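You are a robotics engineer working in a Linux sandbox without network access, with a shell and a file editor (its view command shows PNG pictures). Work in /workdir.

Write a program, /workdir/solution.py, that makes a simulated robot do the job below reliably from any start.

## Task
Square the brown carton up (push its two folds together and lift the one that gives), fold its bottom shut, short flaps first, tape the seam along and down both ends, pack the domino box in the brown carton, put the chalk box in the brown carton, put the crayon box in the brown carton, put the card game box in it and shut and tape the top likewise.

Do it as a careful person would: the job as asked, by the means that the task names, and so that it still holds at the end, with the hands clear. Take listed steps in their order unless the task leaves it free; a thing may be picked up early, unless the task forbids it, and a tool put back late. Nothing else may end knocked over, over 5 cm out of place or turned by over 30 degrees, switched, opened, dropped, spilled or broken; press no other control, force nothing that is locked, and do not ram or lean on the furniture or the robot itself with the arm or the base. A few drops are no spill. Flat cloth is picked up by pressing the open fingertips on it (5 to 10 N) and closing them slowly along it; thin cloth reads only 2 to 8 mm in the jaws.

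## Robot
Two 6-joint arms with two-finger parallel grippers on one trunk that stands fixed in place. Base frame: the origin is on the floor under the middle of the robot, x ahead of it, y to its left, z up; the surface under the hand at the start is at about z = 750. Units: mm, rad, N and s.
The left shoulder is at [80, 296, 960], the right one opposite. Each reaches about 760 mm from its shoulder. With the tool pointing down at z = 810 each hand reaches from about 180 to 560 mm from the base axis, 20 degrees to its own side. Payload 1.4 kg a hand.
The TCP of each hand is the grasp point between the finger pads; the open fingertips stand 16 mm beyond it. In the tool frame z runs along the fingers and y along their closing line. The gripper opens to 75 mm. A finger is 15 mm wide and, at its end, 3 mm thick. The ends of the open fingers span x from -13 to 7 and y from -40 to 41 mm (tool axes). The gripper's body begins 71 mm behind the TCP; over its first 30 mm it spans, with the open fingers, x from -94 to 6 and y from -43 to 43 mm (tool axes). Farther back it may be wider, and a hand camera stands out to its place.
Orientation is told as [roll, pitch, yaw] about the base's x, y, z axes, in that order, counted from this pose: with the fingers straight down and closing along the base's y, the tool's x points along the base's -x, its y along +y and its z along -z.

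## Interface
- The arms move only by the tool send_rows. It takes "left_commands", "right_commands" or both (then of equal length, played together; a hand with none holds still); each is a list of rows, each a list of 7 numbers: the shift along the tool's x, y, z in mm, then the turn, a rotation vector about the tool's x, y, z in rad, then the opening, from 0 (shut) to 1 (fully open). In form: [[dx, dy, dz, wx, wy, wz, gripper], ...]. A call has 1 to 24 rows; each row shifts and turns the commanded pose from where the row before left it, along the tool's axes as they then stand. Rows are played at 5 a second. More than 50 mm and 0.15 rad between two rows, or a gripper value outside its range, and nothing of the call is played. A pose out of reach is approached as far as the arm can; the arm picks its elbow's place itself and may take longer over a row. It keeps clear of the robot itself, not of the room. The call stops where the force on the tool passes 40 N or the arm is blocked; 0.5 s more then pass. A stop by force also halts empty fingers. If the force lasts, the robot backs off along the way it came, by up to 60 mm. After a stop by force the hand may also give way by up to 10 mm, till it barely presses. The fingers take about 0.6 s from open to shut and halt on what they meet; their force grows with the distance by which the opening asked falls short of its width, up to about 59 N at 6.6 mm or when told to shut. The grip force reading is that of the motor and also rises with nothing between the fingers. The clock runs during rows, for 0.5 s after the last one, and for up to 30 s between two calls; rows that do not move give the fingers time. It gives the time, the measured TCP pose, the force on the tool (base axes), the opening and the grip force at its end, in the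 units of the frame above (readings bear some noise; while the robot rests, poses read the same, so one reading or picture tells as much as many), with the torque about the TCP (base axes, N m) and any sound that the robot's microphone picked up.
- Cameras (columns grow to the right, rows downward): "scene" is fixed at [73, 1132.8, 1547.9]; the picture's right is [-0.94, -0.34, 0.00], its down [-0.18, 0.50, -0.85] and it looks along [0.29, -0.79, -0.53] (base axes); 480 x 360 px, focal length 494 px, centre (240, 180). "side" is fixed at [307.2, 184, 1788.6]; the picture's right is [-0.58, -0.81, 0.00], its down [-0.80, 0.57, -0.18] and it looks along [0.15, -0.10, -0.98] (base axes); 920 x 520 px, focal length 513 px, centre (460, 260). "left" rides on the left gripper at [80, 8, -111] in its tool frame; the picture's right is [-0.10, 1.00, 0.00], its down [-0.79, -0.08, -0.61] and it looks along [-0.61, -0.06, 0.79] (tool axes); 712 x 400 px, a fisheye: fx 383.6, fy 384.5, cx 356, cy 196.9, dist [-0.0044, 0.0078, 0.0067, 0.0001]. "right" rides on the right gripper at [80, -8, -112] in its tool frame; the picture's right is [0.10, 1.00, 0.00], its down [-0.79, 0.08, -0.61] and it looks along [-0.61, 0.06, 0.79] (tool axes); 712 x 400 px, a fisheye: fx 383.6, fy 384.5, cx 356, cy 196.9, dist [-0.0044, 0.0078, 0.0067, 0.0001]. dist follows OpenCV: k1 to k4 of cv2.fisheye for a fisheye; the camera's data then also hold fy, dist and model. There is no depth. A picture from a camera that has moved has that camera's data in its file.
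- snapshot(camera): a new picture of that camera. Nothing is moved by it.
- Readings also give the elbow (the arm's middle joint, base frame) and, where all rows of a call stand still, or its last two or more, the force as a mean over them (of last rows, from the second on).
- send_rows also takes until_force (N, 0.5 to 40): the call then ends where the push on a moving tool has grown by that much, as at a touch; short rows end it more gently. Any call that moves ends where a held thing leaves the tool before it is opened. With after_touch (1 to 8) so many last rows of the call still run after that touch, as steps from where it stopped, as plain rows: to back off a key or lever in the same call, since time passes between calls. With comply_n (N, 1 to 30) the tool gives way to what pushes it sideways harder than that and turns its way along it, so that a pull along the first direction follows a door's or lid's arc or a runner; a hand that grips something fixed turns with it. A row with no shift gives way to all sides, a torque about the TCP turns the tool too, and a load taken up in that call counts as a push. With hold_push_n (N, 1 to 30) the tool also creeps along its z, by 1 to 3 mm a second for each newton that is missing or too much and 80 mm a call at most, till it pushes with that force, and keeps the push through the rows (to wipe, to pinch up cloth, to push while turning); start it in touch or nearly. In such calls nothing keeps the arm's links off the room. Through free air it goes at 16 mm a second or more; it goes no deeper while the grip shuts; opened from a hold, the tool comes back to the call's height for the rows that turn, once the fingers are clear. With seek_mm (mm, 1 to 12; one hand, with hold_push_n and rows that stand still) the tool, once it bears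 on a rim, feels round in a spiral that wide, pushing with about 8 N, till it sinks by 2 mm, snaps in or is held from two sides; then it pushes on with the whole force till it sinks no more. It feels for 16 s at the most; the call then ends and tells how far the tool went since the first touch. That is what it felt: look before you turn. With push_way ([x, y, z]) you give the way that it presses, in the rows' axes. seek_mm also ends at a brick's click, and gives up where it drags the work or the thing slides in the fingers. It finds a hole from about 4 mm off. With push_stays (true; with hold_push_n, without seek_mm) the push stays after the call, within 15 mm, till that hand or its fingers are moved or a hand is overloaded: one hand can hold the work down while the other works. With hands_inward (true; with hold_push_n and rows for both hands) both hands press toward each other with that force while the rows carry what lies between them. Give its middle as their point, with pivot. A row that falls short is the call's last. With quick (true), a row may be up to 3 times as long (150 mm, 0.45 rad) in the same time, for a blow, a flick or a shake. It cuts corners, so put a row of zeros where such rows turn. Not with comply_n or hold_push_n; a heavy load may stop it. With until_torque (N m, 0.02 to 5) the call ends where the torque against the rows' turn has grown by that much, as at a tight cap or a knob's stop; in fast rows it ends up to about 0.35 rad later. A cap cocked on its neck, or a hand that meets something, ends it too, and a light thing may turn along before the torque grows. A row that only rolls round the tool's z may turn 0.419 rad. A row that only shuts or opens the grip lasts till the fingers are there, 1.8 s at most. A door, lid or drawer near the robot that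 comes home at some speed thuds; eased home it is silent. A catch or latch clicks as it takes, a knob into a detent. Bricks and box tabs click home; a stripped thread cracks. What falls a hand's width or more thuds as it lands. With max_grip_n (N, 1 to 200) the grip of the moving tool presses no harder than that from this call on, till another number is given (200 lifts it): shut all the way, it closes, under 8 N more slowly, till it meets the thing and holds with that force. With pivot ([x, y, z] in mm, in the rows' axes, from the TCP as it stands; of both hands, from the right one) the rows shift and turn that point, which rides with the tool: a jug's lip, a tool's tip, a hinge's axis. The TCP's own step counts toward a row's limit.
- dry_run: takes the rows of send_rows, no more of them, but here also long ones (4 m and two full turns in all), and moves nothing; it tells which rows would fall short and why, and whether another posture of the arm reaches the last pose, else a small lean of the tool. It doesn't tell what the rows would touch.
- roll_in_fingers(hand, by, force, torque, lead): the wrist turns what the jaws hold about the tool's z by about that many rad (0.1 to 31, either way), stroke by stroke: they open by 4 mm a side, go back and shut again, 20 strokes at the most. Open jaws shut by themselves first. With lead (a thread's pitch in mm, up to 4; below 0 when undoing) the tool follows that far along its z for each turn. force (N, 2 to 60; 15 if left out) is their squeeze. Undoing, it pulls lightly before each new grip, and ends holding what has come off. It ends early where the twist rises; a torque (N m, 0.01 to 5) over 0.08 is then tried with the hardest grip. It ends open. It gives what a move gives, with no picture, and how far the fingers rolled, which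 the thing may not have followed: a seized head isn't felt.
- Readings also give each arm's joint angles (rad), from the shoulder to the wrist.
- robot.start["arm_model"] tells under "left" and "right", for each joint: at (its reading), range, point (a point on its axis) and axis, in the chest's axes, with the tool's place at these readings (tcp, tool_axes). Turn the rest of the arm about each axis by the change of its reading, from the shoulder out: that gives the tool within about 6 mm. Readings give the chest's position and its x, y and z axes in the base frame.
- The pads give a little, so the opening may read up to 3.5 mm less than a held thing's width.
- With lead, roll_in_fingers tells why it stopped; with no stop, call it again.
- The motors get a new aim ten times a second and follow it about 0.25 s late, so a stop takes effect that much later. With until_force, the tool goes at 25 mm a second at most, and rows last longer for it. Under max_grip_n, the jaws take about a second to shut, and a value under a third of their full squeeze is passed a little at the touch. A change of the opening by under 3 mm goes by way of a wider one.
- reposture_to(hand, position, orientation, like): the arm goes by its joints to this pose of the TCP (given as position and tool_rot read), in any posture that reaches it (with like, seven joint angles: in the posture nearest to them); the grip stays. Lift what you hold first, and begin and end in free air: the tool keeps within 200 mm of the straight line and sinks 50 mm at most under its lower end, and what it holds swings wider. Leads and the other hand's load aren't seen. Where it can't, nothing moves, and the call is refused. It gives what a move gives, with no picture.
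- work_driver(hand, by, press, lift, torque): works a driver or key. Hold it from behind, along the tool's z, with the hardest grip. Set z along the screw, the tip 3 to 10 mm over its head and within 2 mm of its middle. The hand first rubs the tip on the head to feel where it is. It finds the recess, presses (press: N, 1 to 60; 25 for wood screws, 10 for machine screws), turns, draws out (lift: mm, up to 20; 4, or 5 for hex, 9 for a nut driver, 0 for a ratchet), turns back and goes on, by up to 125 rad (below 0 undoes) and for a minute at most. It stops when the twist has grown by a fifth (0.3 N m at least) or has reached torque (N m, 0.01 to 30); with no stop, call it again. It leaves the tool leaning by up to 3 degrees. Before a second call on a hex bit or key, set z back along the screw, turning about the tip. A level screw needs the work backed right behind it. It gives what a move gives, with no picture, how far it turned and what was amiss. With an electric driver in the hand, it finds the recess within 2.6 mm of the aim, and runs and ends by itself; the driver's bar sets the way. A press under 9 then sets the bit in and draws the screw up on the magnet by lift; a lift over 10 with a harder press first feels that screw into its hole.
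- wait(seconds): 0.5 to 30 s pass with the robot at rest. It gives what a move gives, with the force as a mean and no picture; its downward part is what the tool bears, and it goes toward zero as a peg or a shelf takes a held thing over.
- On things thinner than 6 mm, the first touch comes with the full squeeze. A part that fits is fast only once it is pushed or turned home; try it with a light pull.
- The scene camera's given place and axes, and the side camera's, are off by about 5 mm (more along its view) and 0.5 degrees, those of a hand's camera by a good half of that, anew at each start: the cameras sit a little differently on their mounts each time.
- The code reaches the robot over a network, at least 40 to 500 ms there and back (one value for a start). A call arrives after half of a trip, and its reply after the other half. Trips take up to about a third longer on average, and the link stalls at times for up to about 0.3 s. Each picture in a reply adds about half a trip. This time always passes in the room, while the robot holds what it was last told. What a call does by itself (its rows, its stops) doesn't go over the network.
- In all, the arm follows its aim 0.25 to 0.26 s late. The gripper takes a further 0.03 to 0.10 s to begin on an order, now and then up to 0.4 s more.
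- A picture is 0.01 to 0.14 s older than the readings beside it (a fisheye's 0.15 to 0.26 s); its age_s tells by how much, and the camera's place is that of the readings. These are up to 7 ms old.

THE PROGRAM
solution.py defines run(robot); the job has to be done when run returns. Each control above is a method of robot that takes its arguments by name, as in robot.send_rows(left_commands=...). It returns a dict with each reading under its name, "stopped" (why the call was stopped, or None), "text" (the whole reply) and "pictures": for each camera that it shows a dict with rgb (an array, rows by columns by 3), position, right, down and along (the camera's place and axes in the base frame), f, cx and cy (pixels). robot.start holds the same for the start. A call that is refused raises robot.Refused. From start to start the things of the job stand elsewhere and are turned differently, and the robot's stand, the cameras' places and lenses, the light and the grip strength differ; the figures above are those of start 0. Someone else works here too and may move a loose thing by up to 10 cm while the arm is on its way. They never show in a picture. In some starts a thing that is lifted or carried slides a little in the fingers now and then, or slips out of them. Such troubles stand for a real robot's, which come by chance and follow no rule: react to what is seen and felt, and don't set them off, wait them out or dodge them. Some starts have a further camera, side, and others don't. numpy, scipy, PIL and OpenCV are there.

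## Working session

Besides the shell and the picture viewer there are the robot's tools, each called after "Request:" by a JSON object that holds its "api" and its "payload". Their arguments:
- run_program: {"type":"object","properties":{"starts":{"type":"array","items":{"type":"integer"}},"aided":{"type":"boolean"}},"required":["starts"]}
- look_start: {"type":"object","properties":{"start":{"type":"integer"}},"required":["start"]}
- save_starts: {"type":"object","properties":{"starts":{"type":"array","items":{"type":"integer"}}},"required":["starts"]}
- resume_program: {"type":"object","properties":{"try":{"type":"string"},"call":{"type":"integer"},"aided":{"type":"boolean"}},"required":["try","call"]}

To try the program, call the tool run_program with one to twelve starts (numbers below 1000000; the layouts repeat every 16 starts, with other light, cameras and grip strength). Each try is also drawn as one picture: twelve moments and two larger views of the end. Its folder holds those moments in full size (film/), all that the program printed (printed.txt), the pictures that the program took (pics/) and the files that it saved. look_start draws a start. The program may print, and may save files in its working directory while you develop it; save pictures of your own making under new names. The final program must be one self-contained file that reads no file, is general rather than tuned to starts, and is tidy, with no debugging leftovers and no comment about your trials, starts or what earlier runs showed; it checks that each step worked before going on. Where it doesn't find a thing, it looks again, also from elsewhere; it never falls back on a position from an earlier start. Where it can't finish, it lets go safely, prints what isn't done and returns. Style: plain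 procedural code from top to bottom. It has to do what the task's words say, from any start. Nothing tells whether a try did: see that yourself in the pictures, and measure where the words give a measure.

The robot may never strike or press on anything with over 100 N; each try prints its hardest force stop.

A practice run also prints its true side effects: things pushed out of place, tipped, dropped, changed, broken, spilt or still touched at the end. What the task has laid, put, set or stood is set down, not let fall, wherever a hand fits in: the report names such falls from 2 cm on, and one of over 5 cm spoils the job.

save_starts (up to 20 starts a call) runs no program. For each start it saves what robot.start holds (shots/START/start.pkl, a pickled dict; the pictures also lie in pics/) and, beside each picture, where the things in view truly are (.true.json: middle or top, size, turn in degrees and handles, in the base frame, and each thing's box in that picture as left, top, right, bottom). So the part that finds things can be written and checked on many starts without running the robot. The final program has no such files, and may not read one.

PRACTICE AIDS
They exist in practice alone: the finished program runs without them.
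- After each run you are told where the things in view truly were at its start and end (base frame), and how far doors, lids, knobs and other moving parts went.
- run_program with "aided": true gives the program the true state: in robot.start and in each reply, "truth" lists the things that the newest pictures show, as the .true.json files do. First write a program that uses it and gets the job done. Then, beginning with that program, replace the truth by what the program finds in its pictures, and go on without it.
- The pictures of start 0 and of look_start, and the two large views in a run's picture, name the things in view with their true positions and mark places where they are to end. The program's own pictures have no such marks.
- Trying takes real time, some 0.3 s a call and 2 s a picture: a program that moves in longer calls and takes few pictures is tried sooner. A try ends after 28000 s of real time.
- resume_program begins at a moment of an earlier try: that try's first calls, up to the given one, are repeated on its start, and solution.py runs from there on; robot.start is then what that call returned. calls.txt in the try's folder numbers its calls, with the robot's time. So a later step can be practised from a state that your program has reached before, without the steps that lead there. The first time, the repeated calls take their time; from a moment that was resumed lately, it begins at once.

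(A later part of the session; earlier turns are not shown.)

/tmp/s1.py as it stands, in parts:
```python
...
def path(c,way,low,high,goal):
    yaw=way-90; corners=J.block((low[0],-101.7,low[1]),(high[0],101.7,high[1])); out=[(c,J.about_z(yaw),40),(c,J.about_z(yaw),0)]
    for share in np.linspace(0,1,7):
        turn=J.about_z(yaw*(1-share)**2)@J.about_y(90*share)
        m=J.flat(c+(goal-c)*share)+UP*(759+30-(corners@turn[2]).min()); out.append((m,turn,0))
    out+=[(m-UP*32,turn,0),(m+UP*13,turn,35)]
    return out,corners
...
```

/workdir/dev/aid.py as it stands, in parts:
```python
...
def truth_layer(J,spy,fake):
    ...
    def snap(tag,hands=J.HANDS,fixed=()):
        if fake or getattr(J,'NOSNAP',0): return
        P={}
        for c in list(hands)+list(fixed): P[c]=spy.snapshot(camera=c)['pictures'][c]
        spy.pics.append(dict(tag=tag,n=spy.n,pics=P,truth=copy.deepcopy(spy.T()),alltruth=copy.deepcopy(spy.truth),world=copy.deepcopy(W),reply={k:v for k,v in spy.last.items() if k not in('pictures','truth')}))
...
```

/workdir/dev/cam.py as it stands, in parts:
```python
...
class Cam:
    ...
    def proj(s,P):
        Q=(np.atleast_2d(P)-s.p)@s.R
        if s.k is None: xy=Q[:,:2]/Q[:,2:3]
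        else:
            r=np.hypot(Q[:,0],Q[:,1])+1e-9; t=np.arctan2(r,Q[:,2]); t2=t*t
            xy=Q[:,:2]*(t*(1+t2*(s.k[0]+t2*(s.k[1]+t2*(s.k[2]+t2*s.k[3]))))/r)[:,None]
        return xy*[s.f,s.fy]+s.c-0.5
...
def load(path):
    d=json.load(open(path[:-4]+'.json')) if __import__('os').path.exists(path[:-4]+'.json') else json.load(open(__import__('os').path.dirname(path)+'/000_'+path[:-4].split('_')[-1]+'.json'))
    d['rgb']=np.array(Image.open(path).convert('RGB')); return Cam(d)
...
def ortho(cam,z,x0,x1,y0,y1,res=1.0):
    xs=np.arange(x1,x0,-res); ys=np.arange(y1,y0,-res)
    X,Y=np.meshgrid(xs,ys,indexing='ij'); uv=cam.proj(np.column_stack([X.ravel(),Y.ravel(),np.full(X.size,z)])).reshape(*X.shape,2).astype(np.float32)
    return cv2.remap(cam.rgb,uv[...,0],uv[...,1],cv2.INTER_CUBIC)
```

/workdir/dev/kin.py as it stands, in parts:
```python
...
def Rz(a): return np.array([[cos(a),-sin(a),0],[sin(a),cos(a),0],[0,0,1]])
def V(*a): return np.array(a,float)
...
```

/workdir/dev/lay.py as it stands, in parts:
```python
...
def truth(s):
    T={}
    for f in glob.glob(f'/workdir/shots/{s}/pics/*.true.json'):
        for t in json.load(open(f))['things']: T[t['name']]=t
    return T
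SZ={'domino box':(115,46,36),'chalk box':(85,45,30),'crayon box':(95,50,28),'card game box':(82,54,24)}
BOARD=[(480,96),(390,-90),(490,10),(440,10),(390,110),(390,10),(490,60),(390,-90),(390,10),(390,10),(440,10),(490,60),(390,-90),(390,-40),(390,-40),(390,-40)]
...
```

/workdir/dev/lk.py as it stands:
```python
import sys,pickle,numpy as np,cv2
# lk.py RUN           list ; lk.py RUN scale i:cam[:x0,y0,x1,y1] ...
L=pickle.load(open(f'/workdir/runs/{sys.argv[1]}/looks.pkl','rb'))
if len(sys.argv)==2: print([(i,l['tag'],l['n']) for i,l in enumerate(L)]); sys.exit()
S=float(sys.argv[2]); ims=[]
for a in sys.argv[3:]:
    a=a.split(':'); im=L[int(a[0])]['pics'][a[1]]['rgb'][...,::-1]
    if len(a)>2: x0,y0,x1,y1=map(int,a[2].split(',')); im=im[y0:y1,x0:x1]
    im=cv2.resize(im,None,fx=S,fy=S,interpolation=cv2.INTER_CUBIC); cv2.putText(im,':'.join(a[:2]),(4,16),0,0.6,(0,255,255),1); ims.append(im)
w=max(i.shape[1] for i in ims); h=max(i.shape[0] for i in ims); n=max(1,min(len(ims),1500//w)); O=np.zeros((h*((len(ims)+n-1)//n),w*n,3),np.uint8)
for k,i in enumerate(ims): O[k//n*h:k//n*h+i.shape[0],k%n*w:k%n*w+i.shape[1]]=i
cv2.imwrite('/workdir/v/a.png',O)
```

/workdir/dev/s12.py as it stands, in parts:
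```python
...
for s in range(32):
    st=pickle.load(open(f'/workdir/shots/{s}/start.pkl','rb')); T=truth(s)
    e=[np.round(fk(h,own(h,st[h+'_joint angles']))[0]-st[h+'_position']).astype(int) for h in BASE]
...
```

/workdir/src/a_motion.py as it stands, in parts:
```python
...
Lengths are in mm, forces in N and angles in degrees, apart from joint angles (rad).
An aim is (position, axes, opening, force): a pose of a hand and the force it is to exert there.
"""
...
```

View /workdir/v/b.png

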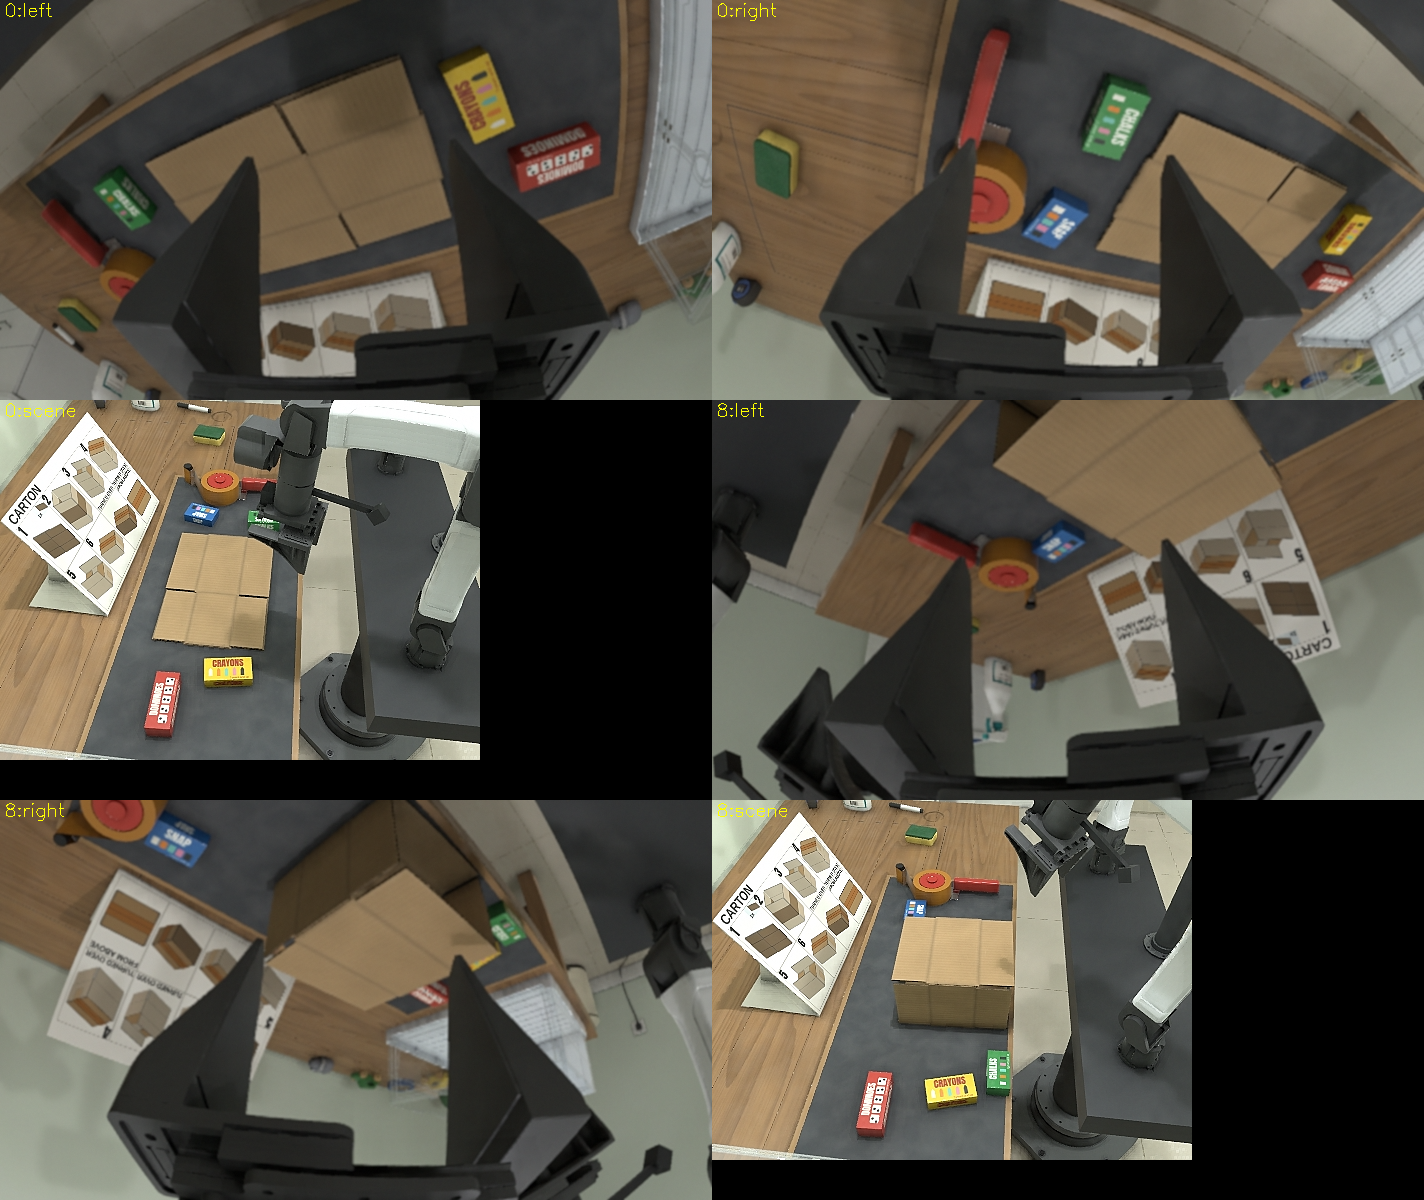

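View /workdir/v/a.png

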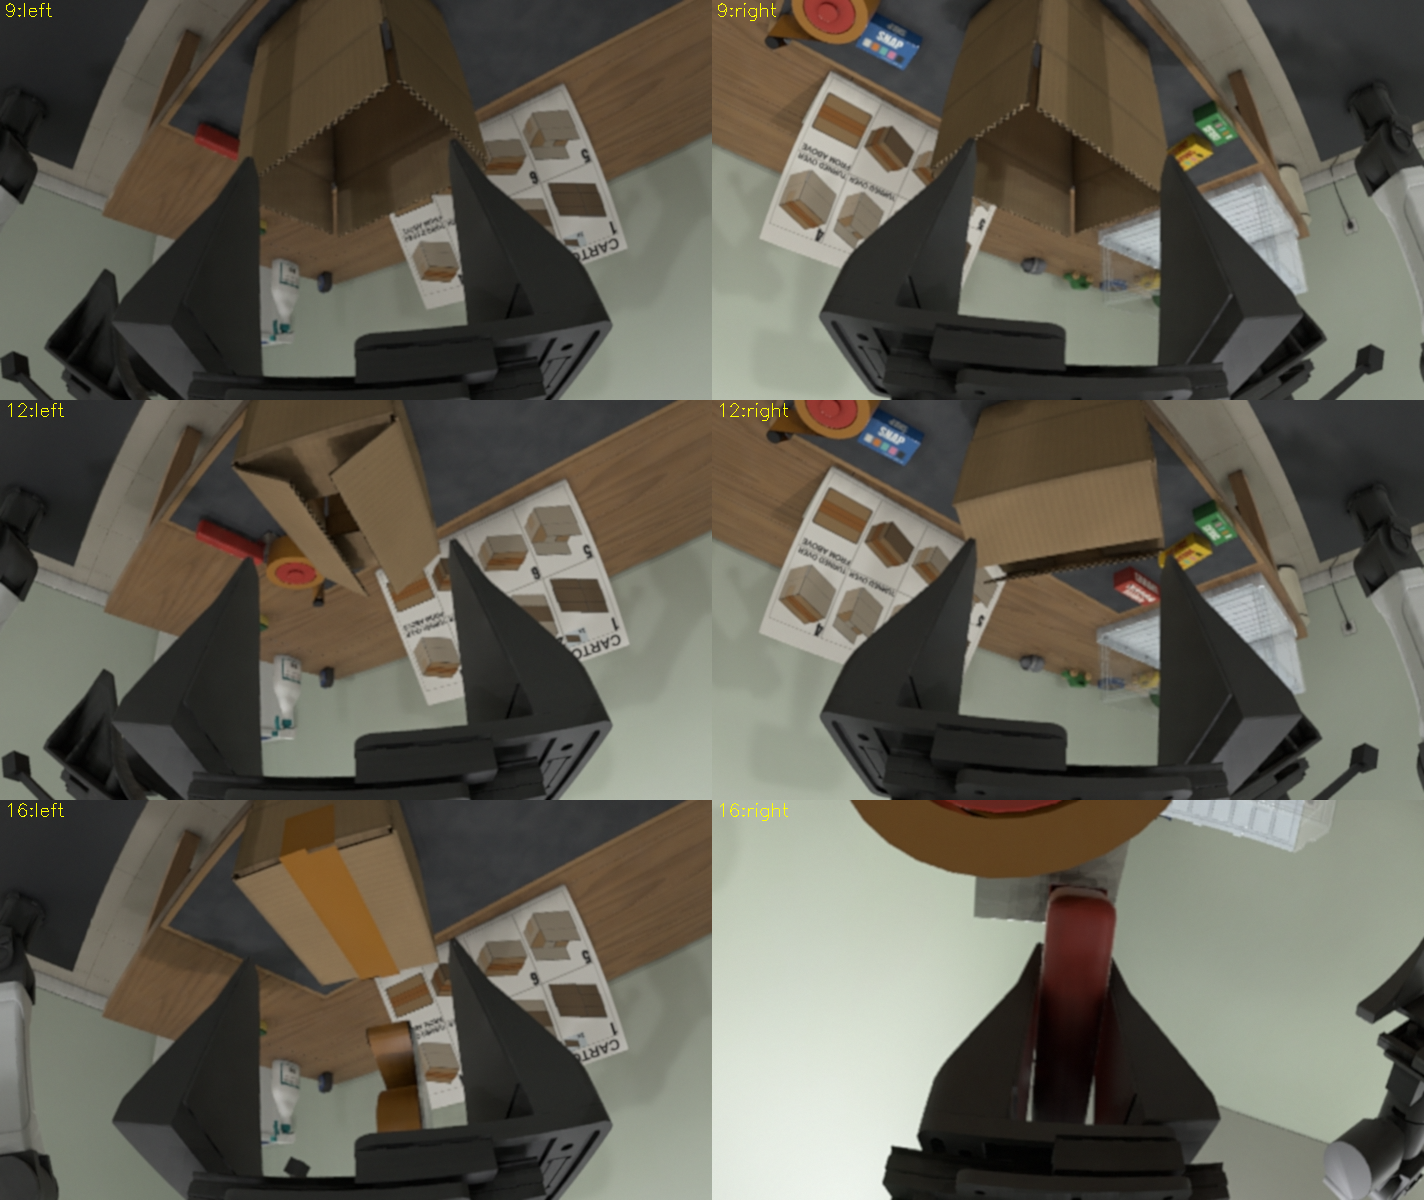

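```bash
cd /workdir; python - <<'E'
import pickle,numpy as np,cv2
ims=[]
for s in range(16):
    st=pickle.load(open(f'shots/{s}/start.pkl','rb')); p=st['pictures']['scene']
    im=cv2.resize(p['rgb'][...,::-1],(380,285),interpolation=cv2.INTER_AREA); cv2.putText(im,str(s),(4,18),0,.7,(0,255,255),2); ims.append(im)
    print(s,np.round(p['position']),round(p['f']),p['rgb'].shape,'side' in st['pictures'], st['pictures']['left']['f'],st['pictures']['left']['rgb'].shape)
cv2.imwrite('v/a.png',np.vstack([np.hstack(ims[i*4:i*4+4]) for i in range(4)]))
E
```

```text
0 [  73. 1133. 1548.] 494 (360, 480, 3) True 383.6 (400, 712, 3)
1 [ -46. -689. 1340.] 412 (360, 480, 3) True 383.6 (400, 712, 3)
2 [ 365.  716. 1595.] 403 (360, 480, 3) True 383.6 (400, 712, 3)
3 [ 299. -647. 1494.] 407 (360, 480, 3) True 383.6 (400, 712, 3)
4 [ 247.  881. 1331.] 494 (360, 480, 3) True 383.6 (400, 712, 3)
5 [ 289. -610. 1607.] 452 (360, 480, 3) True 383.6 (400, 712, 3)
6 [ 341. -560. 1495.] 402 (360, 480, 3) True 383.6 (400, 712, 3)
7 [ 884. -209. 1578.] 363 (360, 480, 3) True 383.6 (400, 712, 3)
8 [ 214.  817. 1417.] 458 (360, 480, 3) True 383.6 (400, 712, 3)
9 [ 168. -787. 1807.] 494 (360, 480, 3) True 383.6 (400, 712, 3)
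10 [ 104. -532. 1662.] 355 (360, 480, 3) True 383.6 (400, 712, 3)
11 [ 200.  872. 1337.] 462 (360, 480, 3) True 383.6 (400, 712, 3)
12 [ 780.  270. 1617.] 363 (360, 480, 3) True 383.6 (400, 712, 3)
13 [  43. -614. 1422.] 494 (360, 480, 3) True 383.6 (400, 712, 3)
14 [ 875.  127. 1593.] 424 (360, 480, 3) True 383.6 (400, 712, 3)
15 [ 941. -132. 1460.] 397 (360, 480, 3) True 383.6 (400, 712, 3)
```

View /workdir/v/a.png

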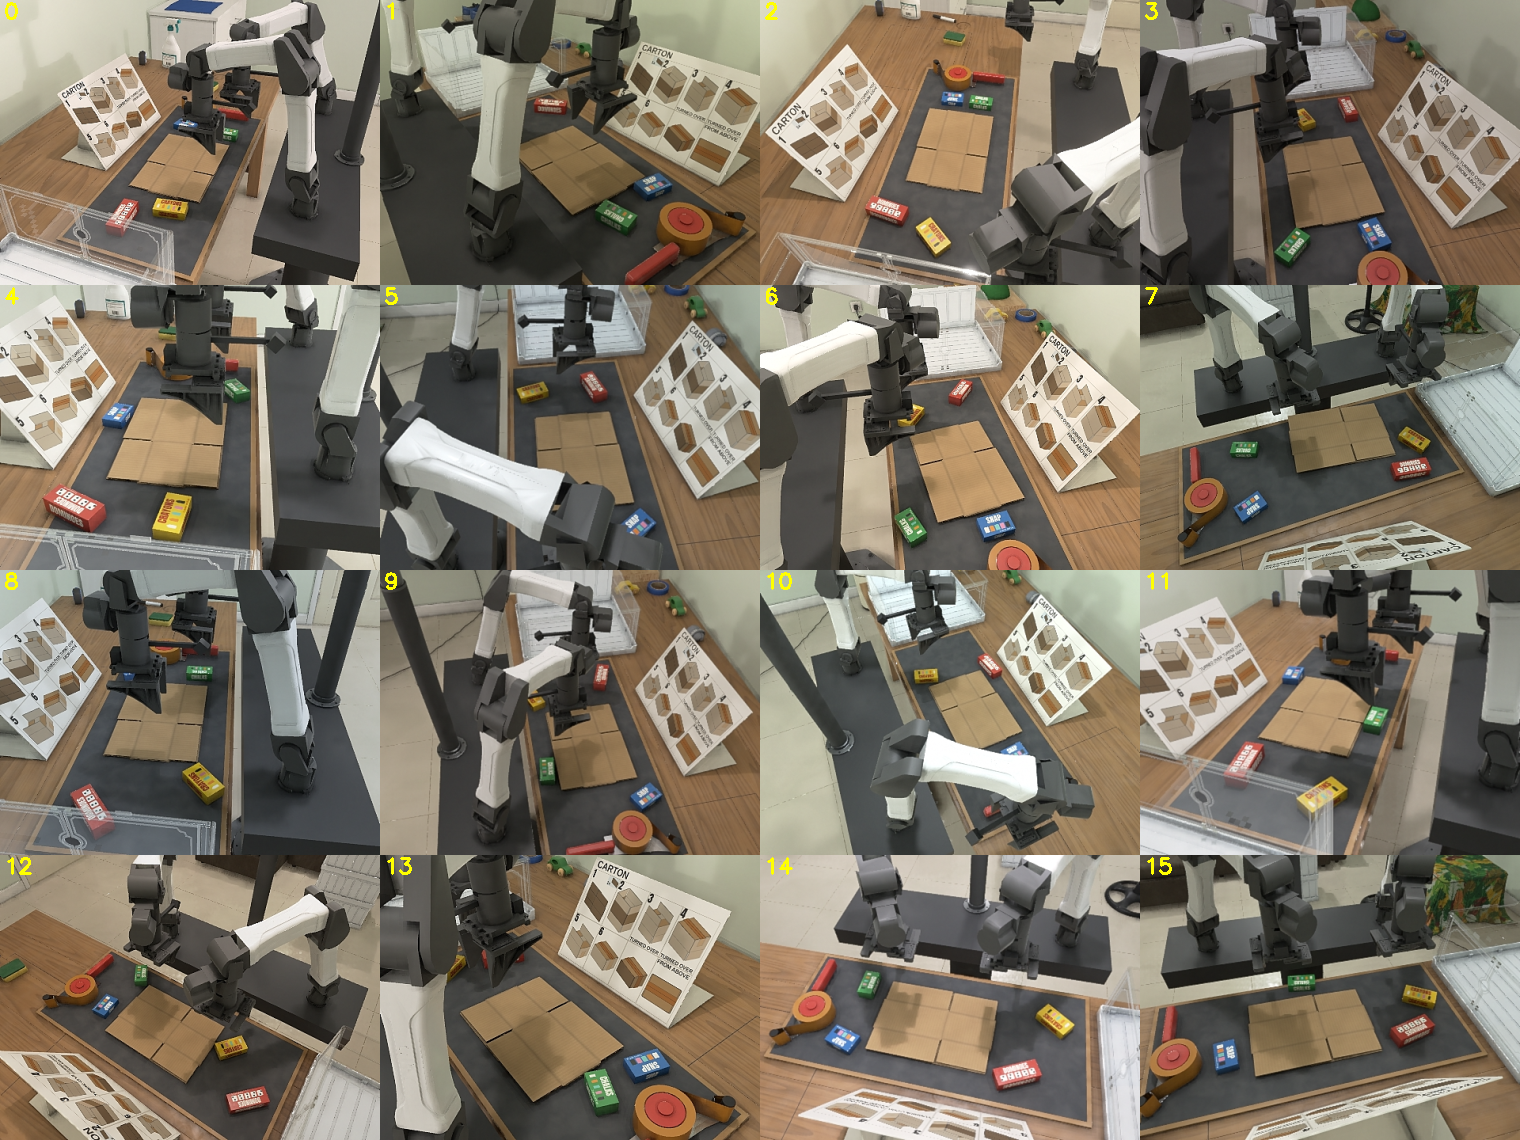

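```bash
cd /workdir; python dev/lk.py 049_start16 1 15:left 15:scene 32:left 32:scene 13:right 14:right; cp v/a.png v/b.png; python dev/lk.py 049_start16 1 1:left 3:right 20:left 26:right 27:left 27:right; python - <<'E'
import pickle,glob
print([ (s,'side' in pickle.load(open(f'shots/{s}/start.pkl','rb'))['pictures']) for s in range(16,32)])
for f in sorted(glob.glob('runs/*/looks.pkl')):
    L=pickle.load(open(f,'rb')); 
    if L: print(f.split('/')[1],len(L),end='; ')
E
```

```text
[(16, True), (17, True), (18, True), (19, True), (20, True), (21, True), (22, True), (23, True), (24, True), (25, True), (26, True), (27, True), (28, True), (29, True), (30, True), (31, True)]
037_start14 9; 037_start9 9; 040_start0 6; 040_start14 3; 040_start3 4; 040_start5 10; 040_start7 3; 040_start9 3; 041_start0 12; 041_start14 7; 041_start7 9; 041_start9 7; 044_start11 5; 044_start14 12; 044_start15 13; 044_start16 7; 044_start23 10; 044_start25 13; 048_start11 16; 048_start14 12; 048_start15 11; 048_start16 18; 048_start23 13; 048_start25 14; 049_start11 7; 049_start14 12; 049_start15 3; 049_start16 35; 049_start23 15; 049_start25 20; 
```

View /workdir/v/b.png

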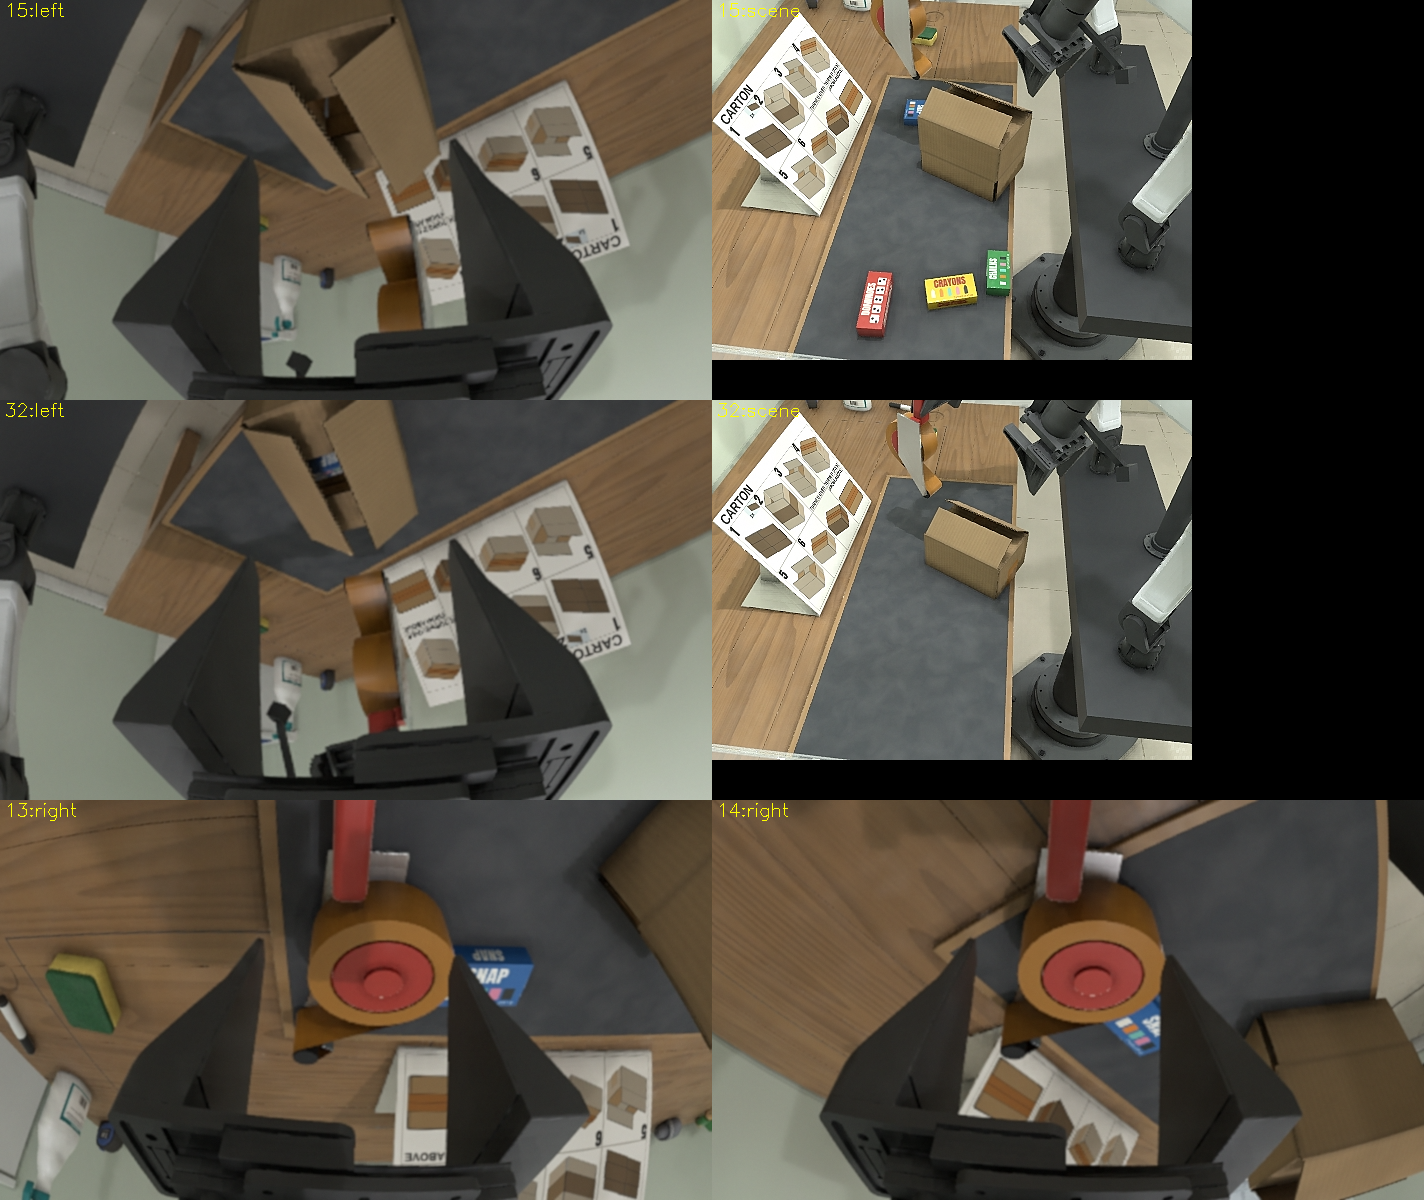

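View /workdir/v/a.png

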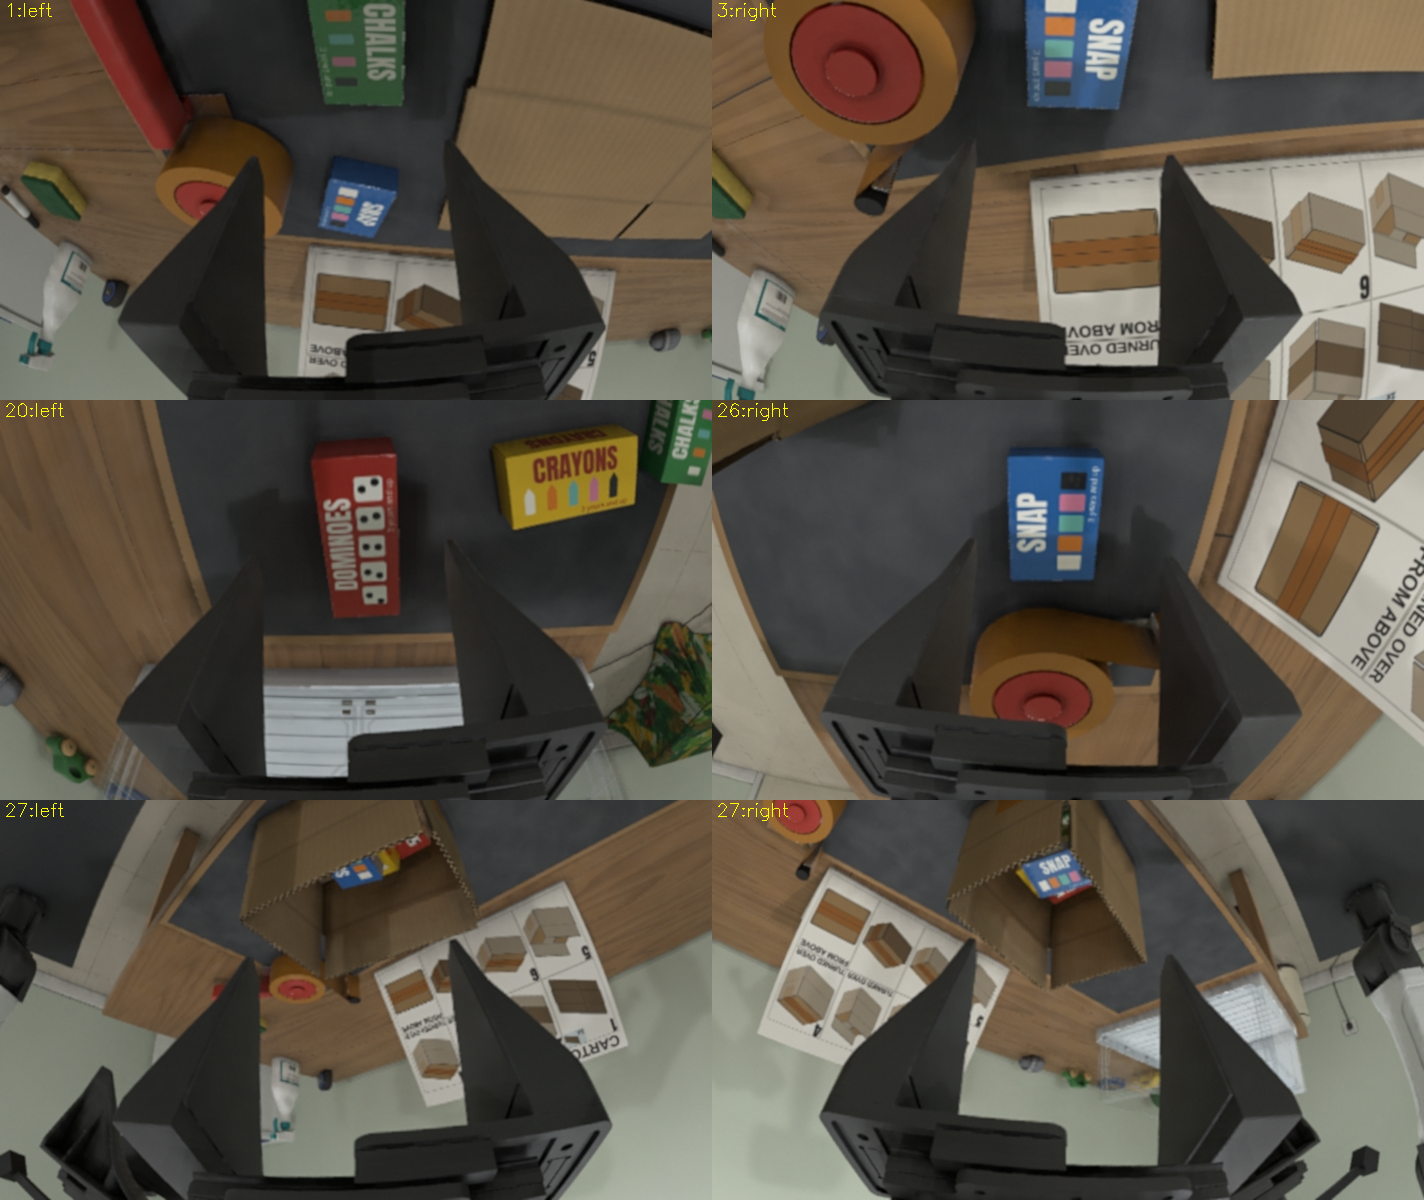

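```bash
cd /workdir; python - <<'E'
import sys; sys.path.insert(0,'dev')
import lay,pickle,numpy as np,cv2,cam
T=lay.truth(16)
for k,t in T.items(): print(k,{a:b for a,b in t.items() if a not in('name','box')})
st=pickle.load(open('shots/16/start.pkl','rb'))
O=[]
for s in (16,2,7):
    st=pickle.load(open(f'shots/{s}/start.pkl','rb')); c=cam.Cam(st['pictures']['side']); b=lay.BOARD[s%16]
    o=cam.ortho(c,759,b[0]-240,b[0]+240,b[1]-480,b[1]+480,1.0)[...,::-1].copy()
    cv2.rectangle(o,(40,40),(920,440),(255,0,255),1); O.append(o)
cv2.imwrite('v/a.png',np.vstack(O))
E
```

```text
brown carton {'centre': [480.0, 166.0, 761.0], 'size': [200.0, 101.0, 4.0], 'yaw': -90.0, 'tilt': 0, 'foot_top_z': [759.0, 762.0]}
domino box {'centre': [538.0, 413.0, 777.0], 'size': [115.0, 46.0, 36.0], 'yaw': -88.0, 'tilt': 0, 'foot_top_z': [759.0, 795.0]}
brown carton inside {'top': [435.0, 166.0, 832.0], 'size': [188.0, 128.0], 'yaw': -90.0}
chalk box {'centre': [390.0, -139.0, 774.0], 'size': [85.0, 45.0, 30.0], 'yaw': 2.0, 'tilt': 0, 'foot_top_z': [759.0, 789.0]}
crayon box {'centre': [426.0, 330.0, 773.0], 'size': [95.0, 50.0, 28.0], 'yaw': -171.0, 'tilt': 0, 'foot_top_z': [759.0, 787.0]}
card game box {'centre': [562.0, -149.0, 771.0], 'size': [82.0, 54.0, 24.0], 'yaw': -14.0, 'tilt': 0, 'foot_top_z': [759.0, 783.0]}
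brown carton back bottom flap {'centre': [394.0, 26.0, 770.0], 'handles': [[367.0, -6.0, 770.0]], 'moves': 'turns', 'axis': [0.0, -1.0, 0.0], 'pivot': [430.0, 26.0, 770.0], 'now': 0.0, 'shut_open': [90.0, 0.0]}
base tier left door {'centre': [436.0, 587.0, 871.0], 'handles': [[529.0, 585.0, 871.0]], 'moves': 'turns', 'axis': [0.0, 0.0, -1.0], 'pivot': [332.0, 587.0, 790.0], 'now': 0.0, 'shut_open': [0.0, 150.0]}
brown carton back wall {'centre': [480.0, 26.0, 770.0], 'moves': 'turns', 'axis': [-1.0, 0.0, 0.0], 'pivot': [480.0, -74.0, 768.0], 'now': 178.0, 'shut_open': [90.0, 0.0]}
base tier left snap bead {'centre': [312.0, 788.0, 967.0], 'moves': 'slides', 'axis': [0.0, 0.0, -1.0], 'now': 0.0, 'shut_open': [0.0, 4.0]}
brown carton front bottom flap {'centre': [394.0, 166.0, 761.0], 'handles': [[366.0, 198.0, 761.0]], 'moves': 'turns', 'axis': [0.0, 1.0, 0.0], 'pivot': [429.0, 166.0, 761.0], 'now': 0.0, 'shut_open': [90.0, 0.0]}
base tier left side panel {'centre': [310.0, 788.0, 872.0], 'handles': [[310.0, 788.0, 952.0]], 'moves': 'turns', 'axis': [0.0, -1.0, 0.0], 'pivot': [310.0, 788.0, 779.0], 'now': 90.0, 'shut_open': [0.0, 90.0]}
black work board {'centre': [480.0, 96.0, 754.0], 'size': [880.0, 400.0, 9.0], 'yaw': -90.0, 'tilt': 0, 'foot_top_z': [750.0, 759.0]}
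brown carton left bottom flap {'centre': [398.0, 196.0, 767.0], 'handles': [[370.0, 174.0, 768.0]], 'moves': 'turns', 'axis': [0.0, -1.0, 0.03], 'pivot': [433.0, 196.0, 767.0], 'now': 0.0, 'shut_open': [90.0, 0.0]}
base tier front snap bead {'centre': [545.0, 589.0, 967.0], 'moves': 'slides', 'axis': [0.0, 0.0, -1.0], 'now': 0.0, 'shut_open': [0.0, 4.0]}
brown carton back top flap {'centre': [567.0, 26.0, 770.0], 'handles': [[594.0, 26.0, 770.0]], 'moves': 'turns', 'axis': [0.0, 1.0, 0.0], 'pivot': [531.0, 26.0, 770.0], 'now': 0.0, 'shut_open': [90.0, 0.0]}
```

View /workdir/v/a.png

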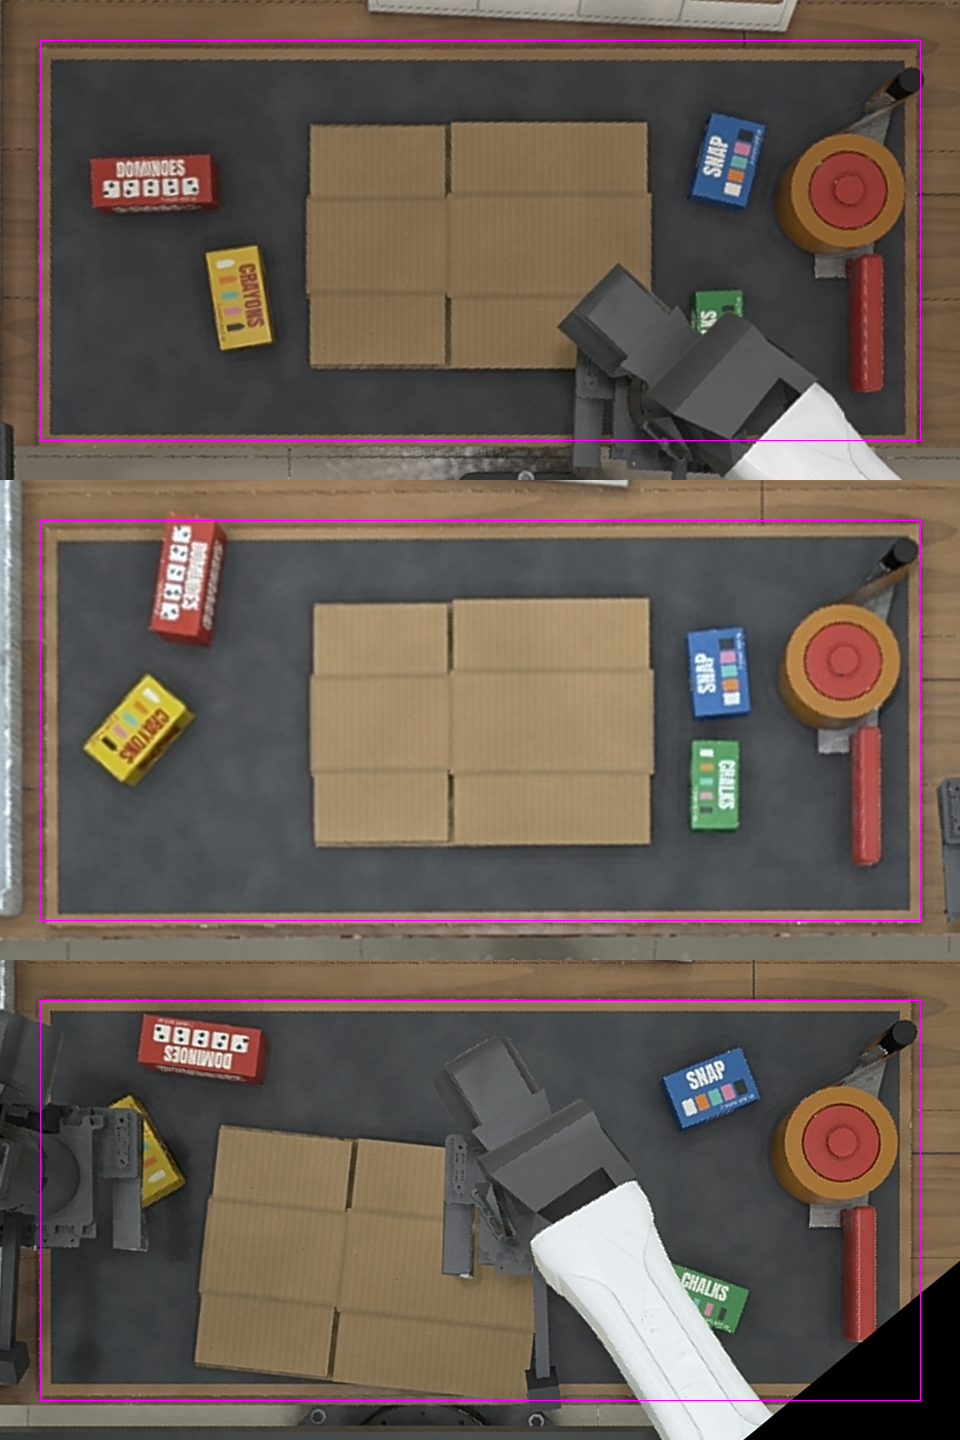

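```bash
cd /workdir; cat > dev/col.py <<'E'
import sys; sys.path.insert(0,'/workdir/dev')
import lay,pickle,numpy as np,cv2,cam
from kin import *
np.set_printoptions(precision=2,suppress=True,linewidth=200)
rows={}
for s in range(32):
    st=pickle.load(open(f'/workdir/shots/{s}/start.pkl','rb')); T=lay.truth(s); b=V(*lay.BOARD[s%16],759)
    for cn,p in st['pictures'].items():
        c=cam.Cam(p); H,W=c.rgb.shape[:2]
        def col(P):
            uv=np.round(c.proj(P)).astype(int); ok=(uv[:,0]>=0)&(uv[:,0]<W)&(uv[:,1]>=0)&(uv[:,1]<(H if c.k is None else 140))
            return c.rgb[uv[ok,1],uv[ok,0]].astype(float)
        g=lambda c0,sx,sy,yaw=0:np.array([(x,y,0) for x in np.linspace(-sx,sx,15) for y in np.linspace(-sy,sy,15)])@Rz(radians(yaw)).T+c0
        m=col(g(b,180,420)); 
        if len(m)<20: continue
        w=(m[:,0]-m[:,2])/m.sum(1); m=m[(abs(w)<0.12)&(m.sum(1)<450)]
        if len(m)<10: continue
        mat=np.median(m,0); rows.setdefault('mat',[]).append(mat)
        def add(n,P,sat=False):
            x=col(P)
            if len(x)<60: return
            x=x/mat; 
            if sat: k=(x.max(1)-x.min(1))/x.max(1); x=x[k>=np.percentile(k,50)]
            rows.setdefault(n,[]).append(np.median(x,0))
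        if s%16 not in(6,7): add('carton',g(b,90,130))
        add('table',g(b+V(230,-380,-9),15,60)); add('floor',g(V(b[0]-230,b[1],750),10,300))
        for n,sz in lay.SZ.items():
            if n in T: add(n,g(V(*T[n]['centre'][:2],759+sz[2]),sz[0]/2-8,sz[1]/2-8,T[n]['yaw']),True)
        add('hub',g(b+V(40,-352,55),18,18),True); add('roll',g(b+V(40,-352+48,52),15,2),True)
for n,r in rows.items():
    r=np.array(r); t=r.sum(1)
    q=lambda v:np.percentile(v,[5,25,50,75,95])
    print(f'{n:14s}',len(r),'L',q(t/3),'r',q(r[:,0]/t),'g',q(r[:,1]/t),'b',q(r[:,2]/t))
E
python dev/col.py
```

```text
mat            122 L [49.05 58.21 64.67 71.96 83.97] r [0.31 0.32 0.33 0.34 0.36] g [0.33 0.33 0.34 0.34 0.34] b [0.31 0.32 0.33 0.34 0.35]
carton         91 L [1.55 1.76 1.82 1.92 2.11] r [0.41 0.41 0.41 0.42 0.42] g [0.33 0.34 0.34 0.34 0.34] b [0.24 0.24 0.25 0.25 0.25]
table          60 L [1.37 1.49 1.56 1.63 1.77] r [0.41 0.42 0.43 0.43 0.43] g [0.33 0.33 0.33 0.33 0.34] b [0.23 0.24 0.24 0.24 0.26]
floor          80 L [1.04 1.19 1.69 2.08 2.52] r [0.33 0.34 0.36 0.36 0.37] g [0.33 0.33 0.34 0.34 0.34] b [0.29 0.3  0.3  0.33 0.34]
domino box     64 L [nan nan nan nan nan] r [nan nan nan nan nan] g [nan nan nan nan nan] b [nan nan nan nan nan]
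chalk box      93 L [nan nan nan nan nan] r [nan nan nan nan nan] g [nan nan nan nan nan] b [nan nan nan nan nan]
crayon box     95 L [nan nan nan nan nan] r [nan nan nan nan nan] g [nan nan nan nan nan] b [nan nan nan nan nan]
card game box  67 L [1.16 1.56 1.63 1.75 1.91] r [0.2  0.21 0.22 0.23 0.33] g [0.32 0.32 0.32 0.33 0.34] b [0.33 0.45 0.46 0.47 0.48]
hub            65 L [0.54 1.34 1.45 1.56 2.65] r [0.34 0.53 0.56 0.58 0.6 ] g [0.22 0.23 0.23 0.24 0.35] b [0.18 0.2  0.21 0.23 0.33]
roll           65 L [0.51 1.29 1.66 1.79 3.69] r [0.33 0.39 0.48 0.5  0.54] g [0.29 0.33 0.34 0.34 0.35] b [0.15 0.17 0.18 0.26 0.33]/workdir/dev/col.py:23: RuntimeWarning: invalid value encountered in divide
  if sat: k=(x.max(1)-x.min(1))/x.max(1); x=x[k>=np.percentile(k,50)]
numpy/_core/fromnumeric.py:3860: RuntimeWarning: Mean of empty slice.
  return _methods._mean(a, axis=axis, dtype=dtype,
numpy/_core/_methods.py:136: RuntimeWarning: invalid value encountered in divide
  ret = um.true_divide(
/workdir/dev/col.py:16: RuntimeWarning: invalid value encountered in divide
  w=(m[:,0]-m[:,2])/m.sum(1); m=m[(abs(w)<0.12)&(m.sum(1)<450)]
```

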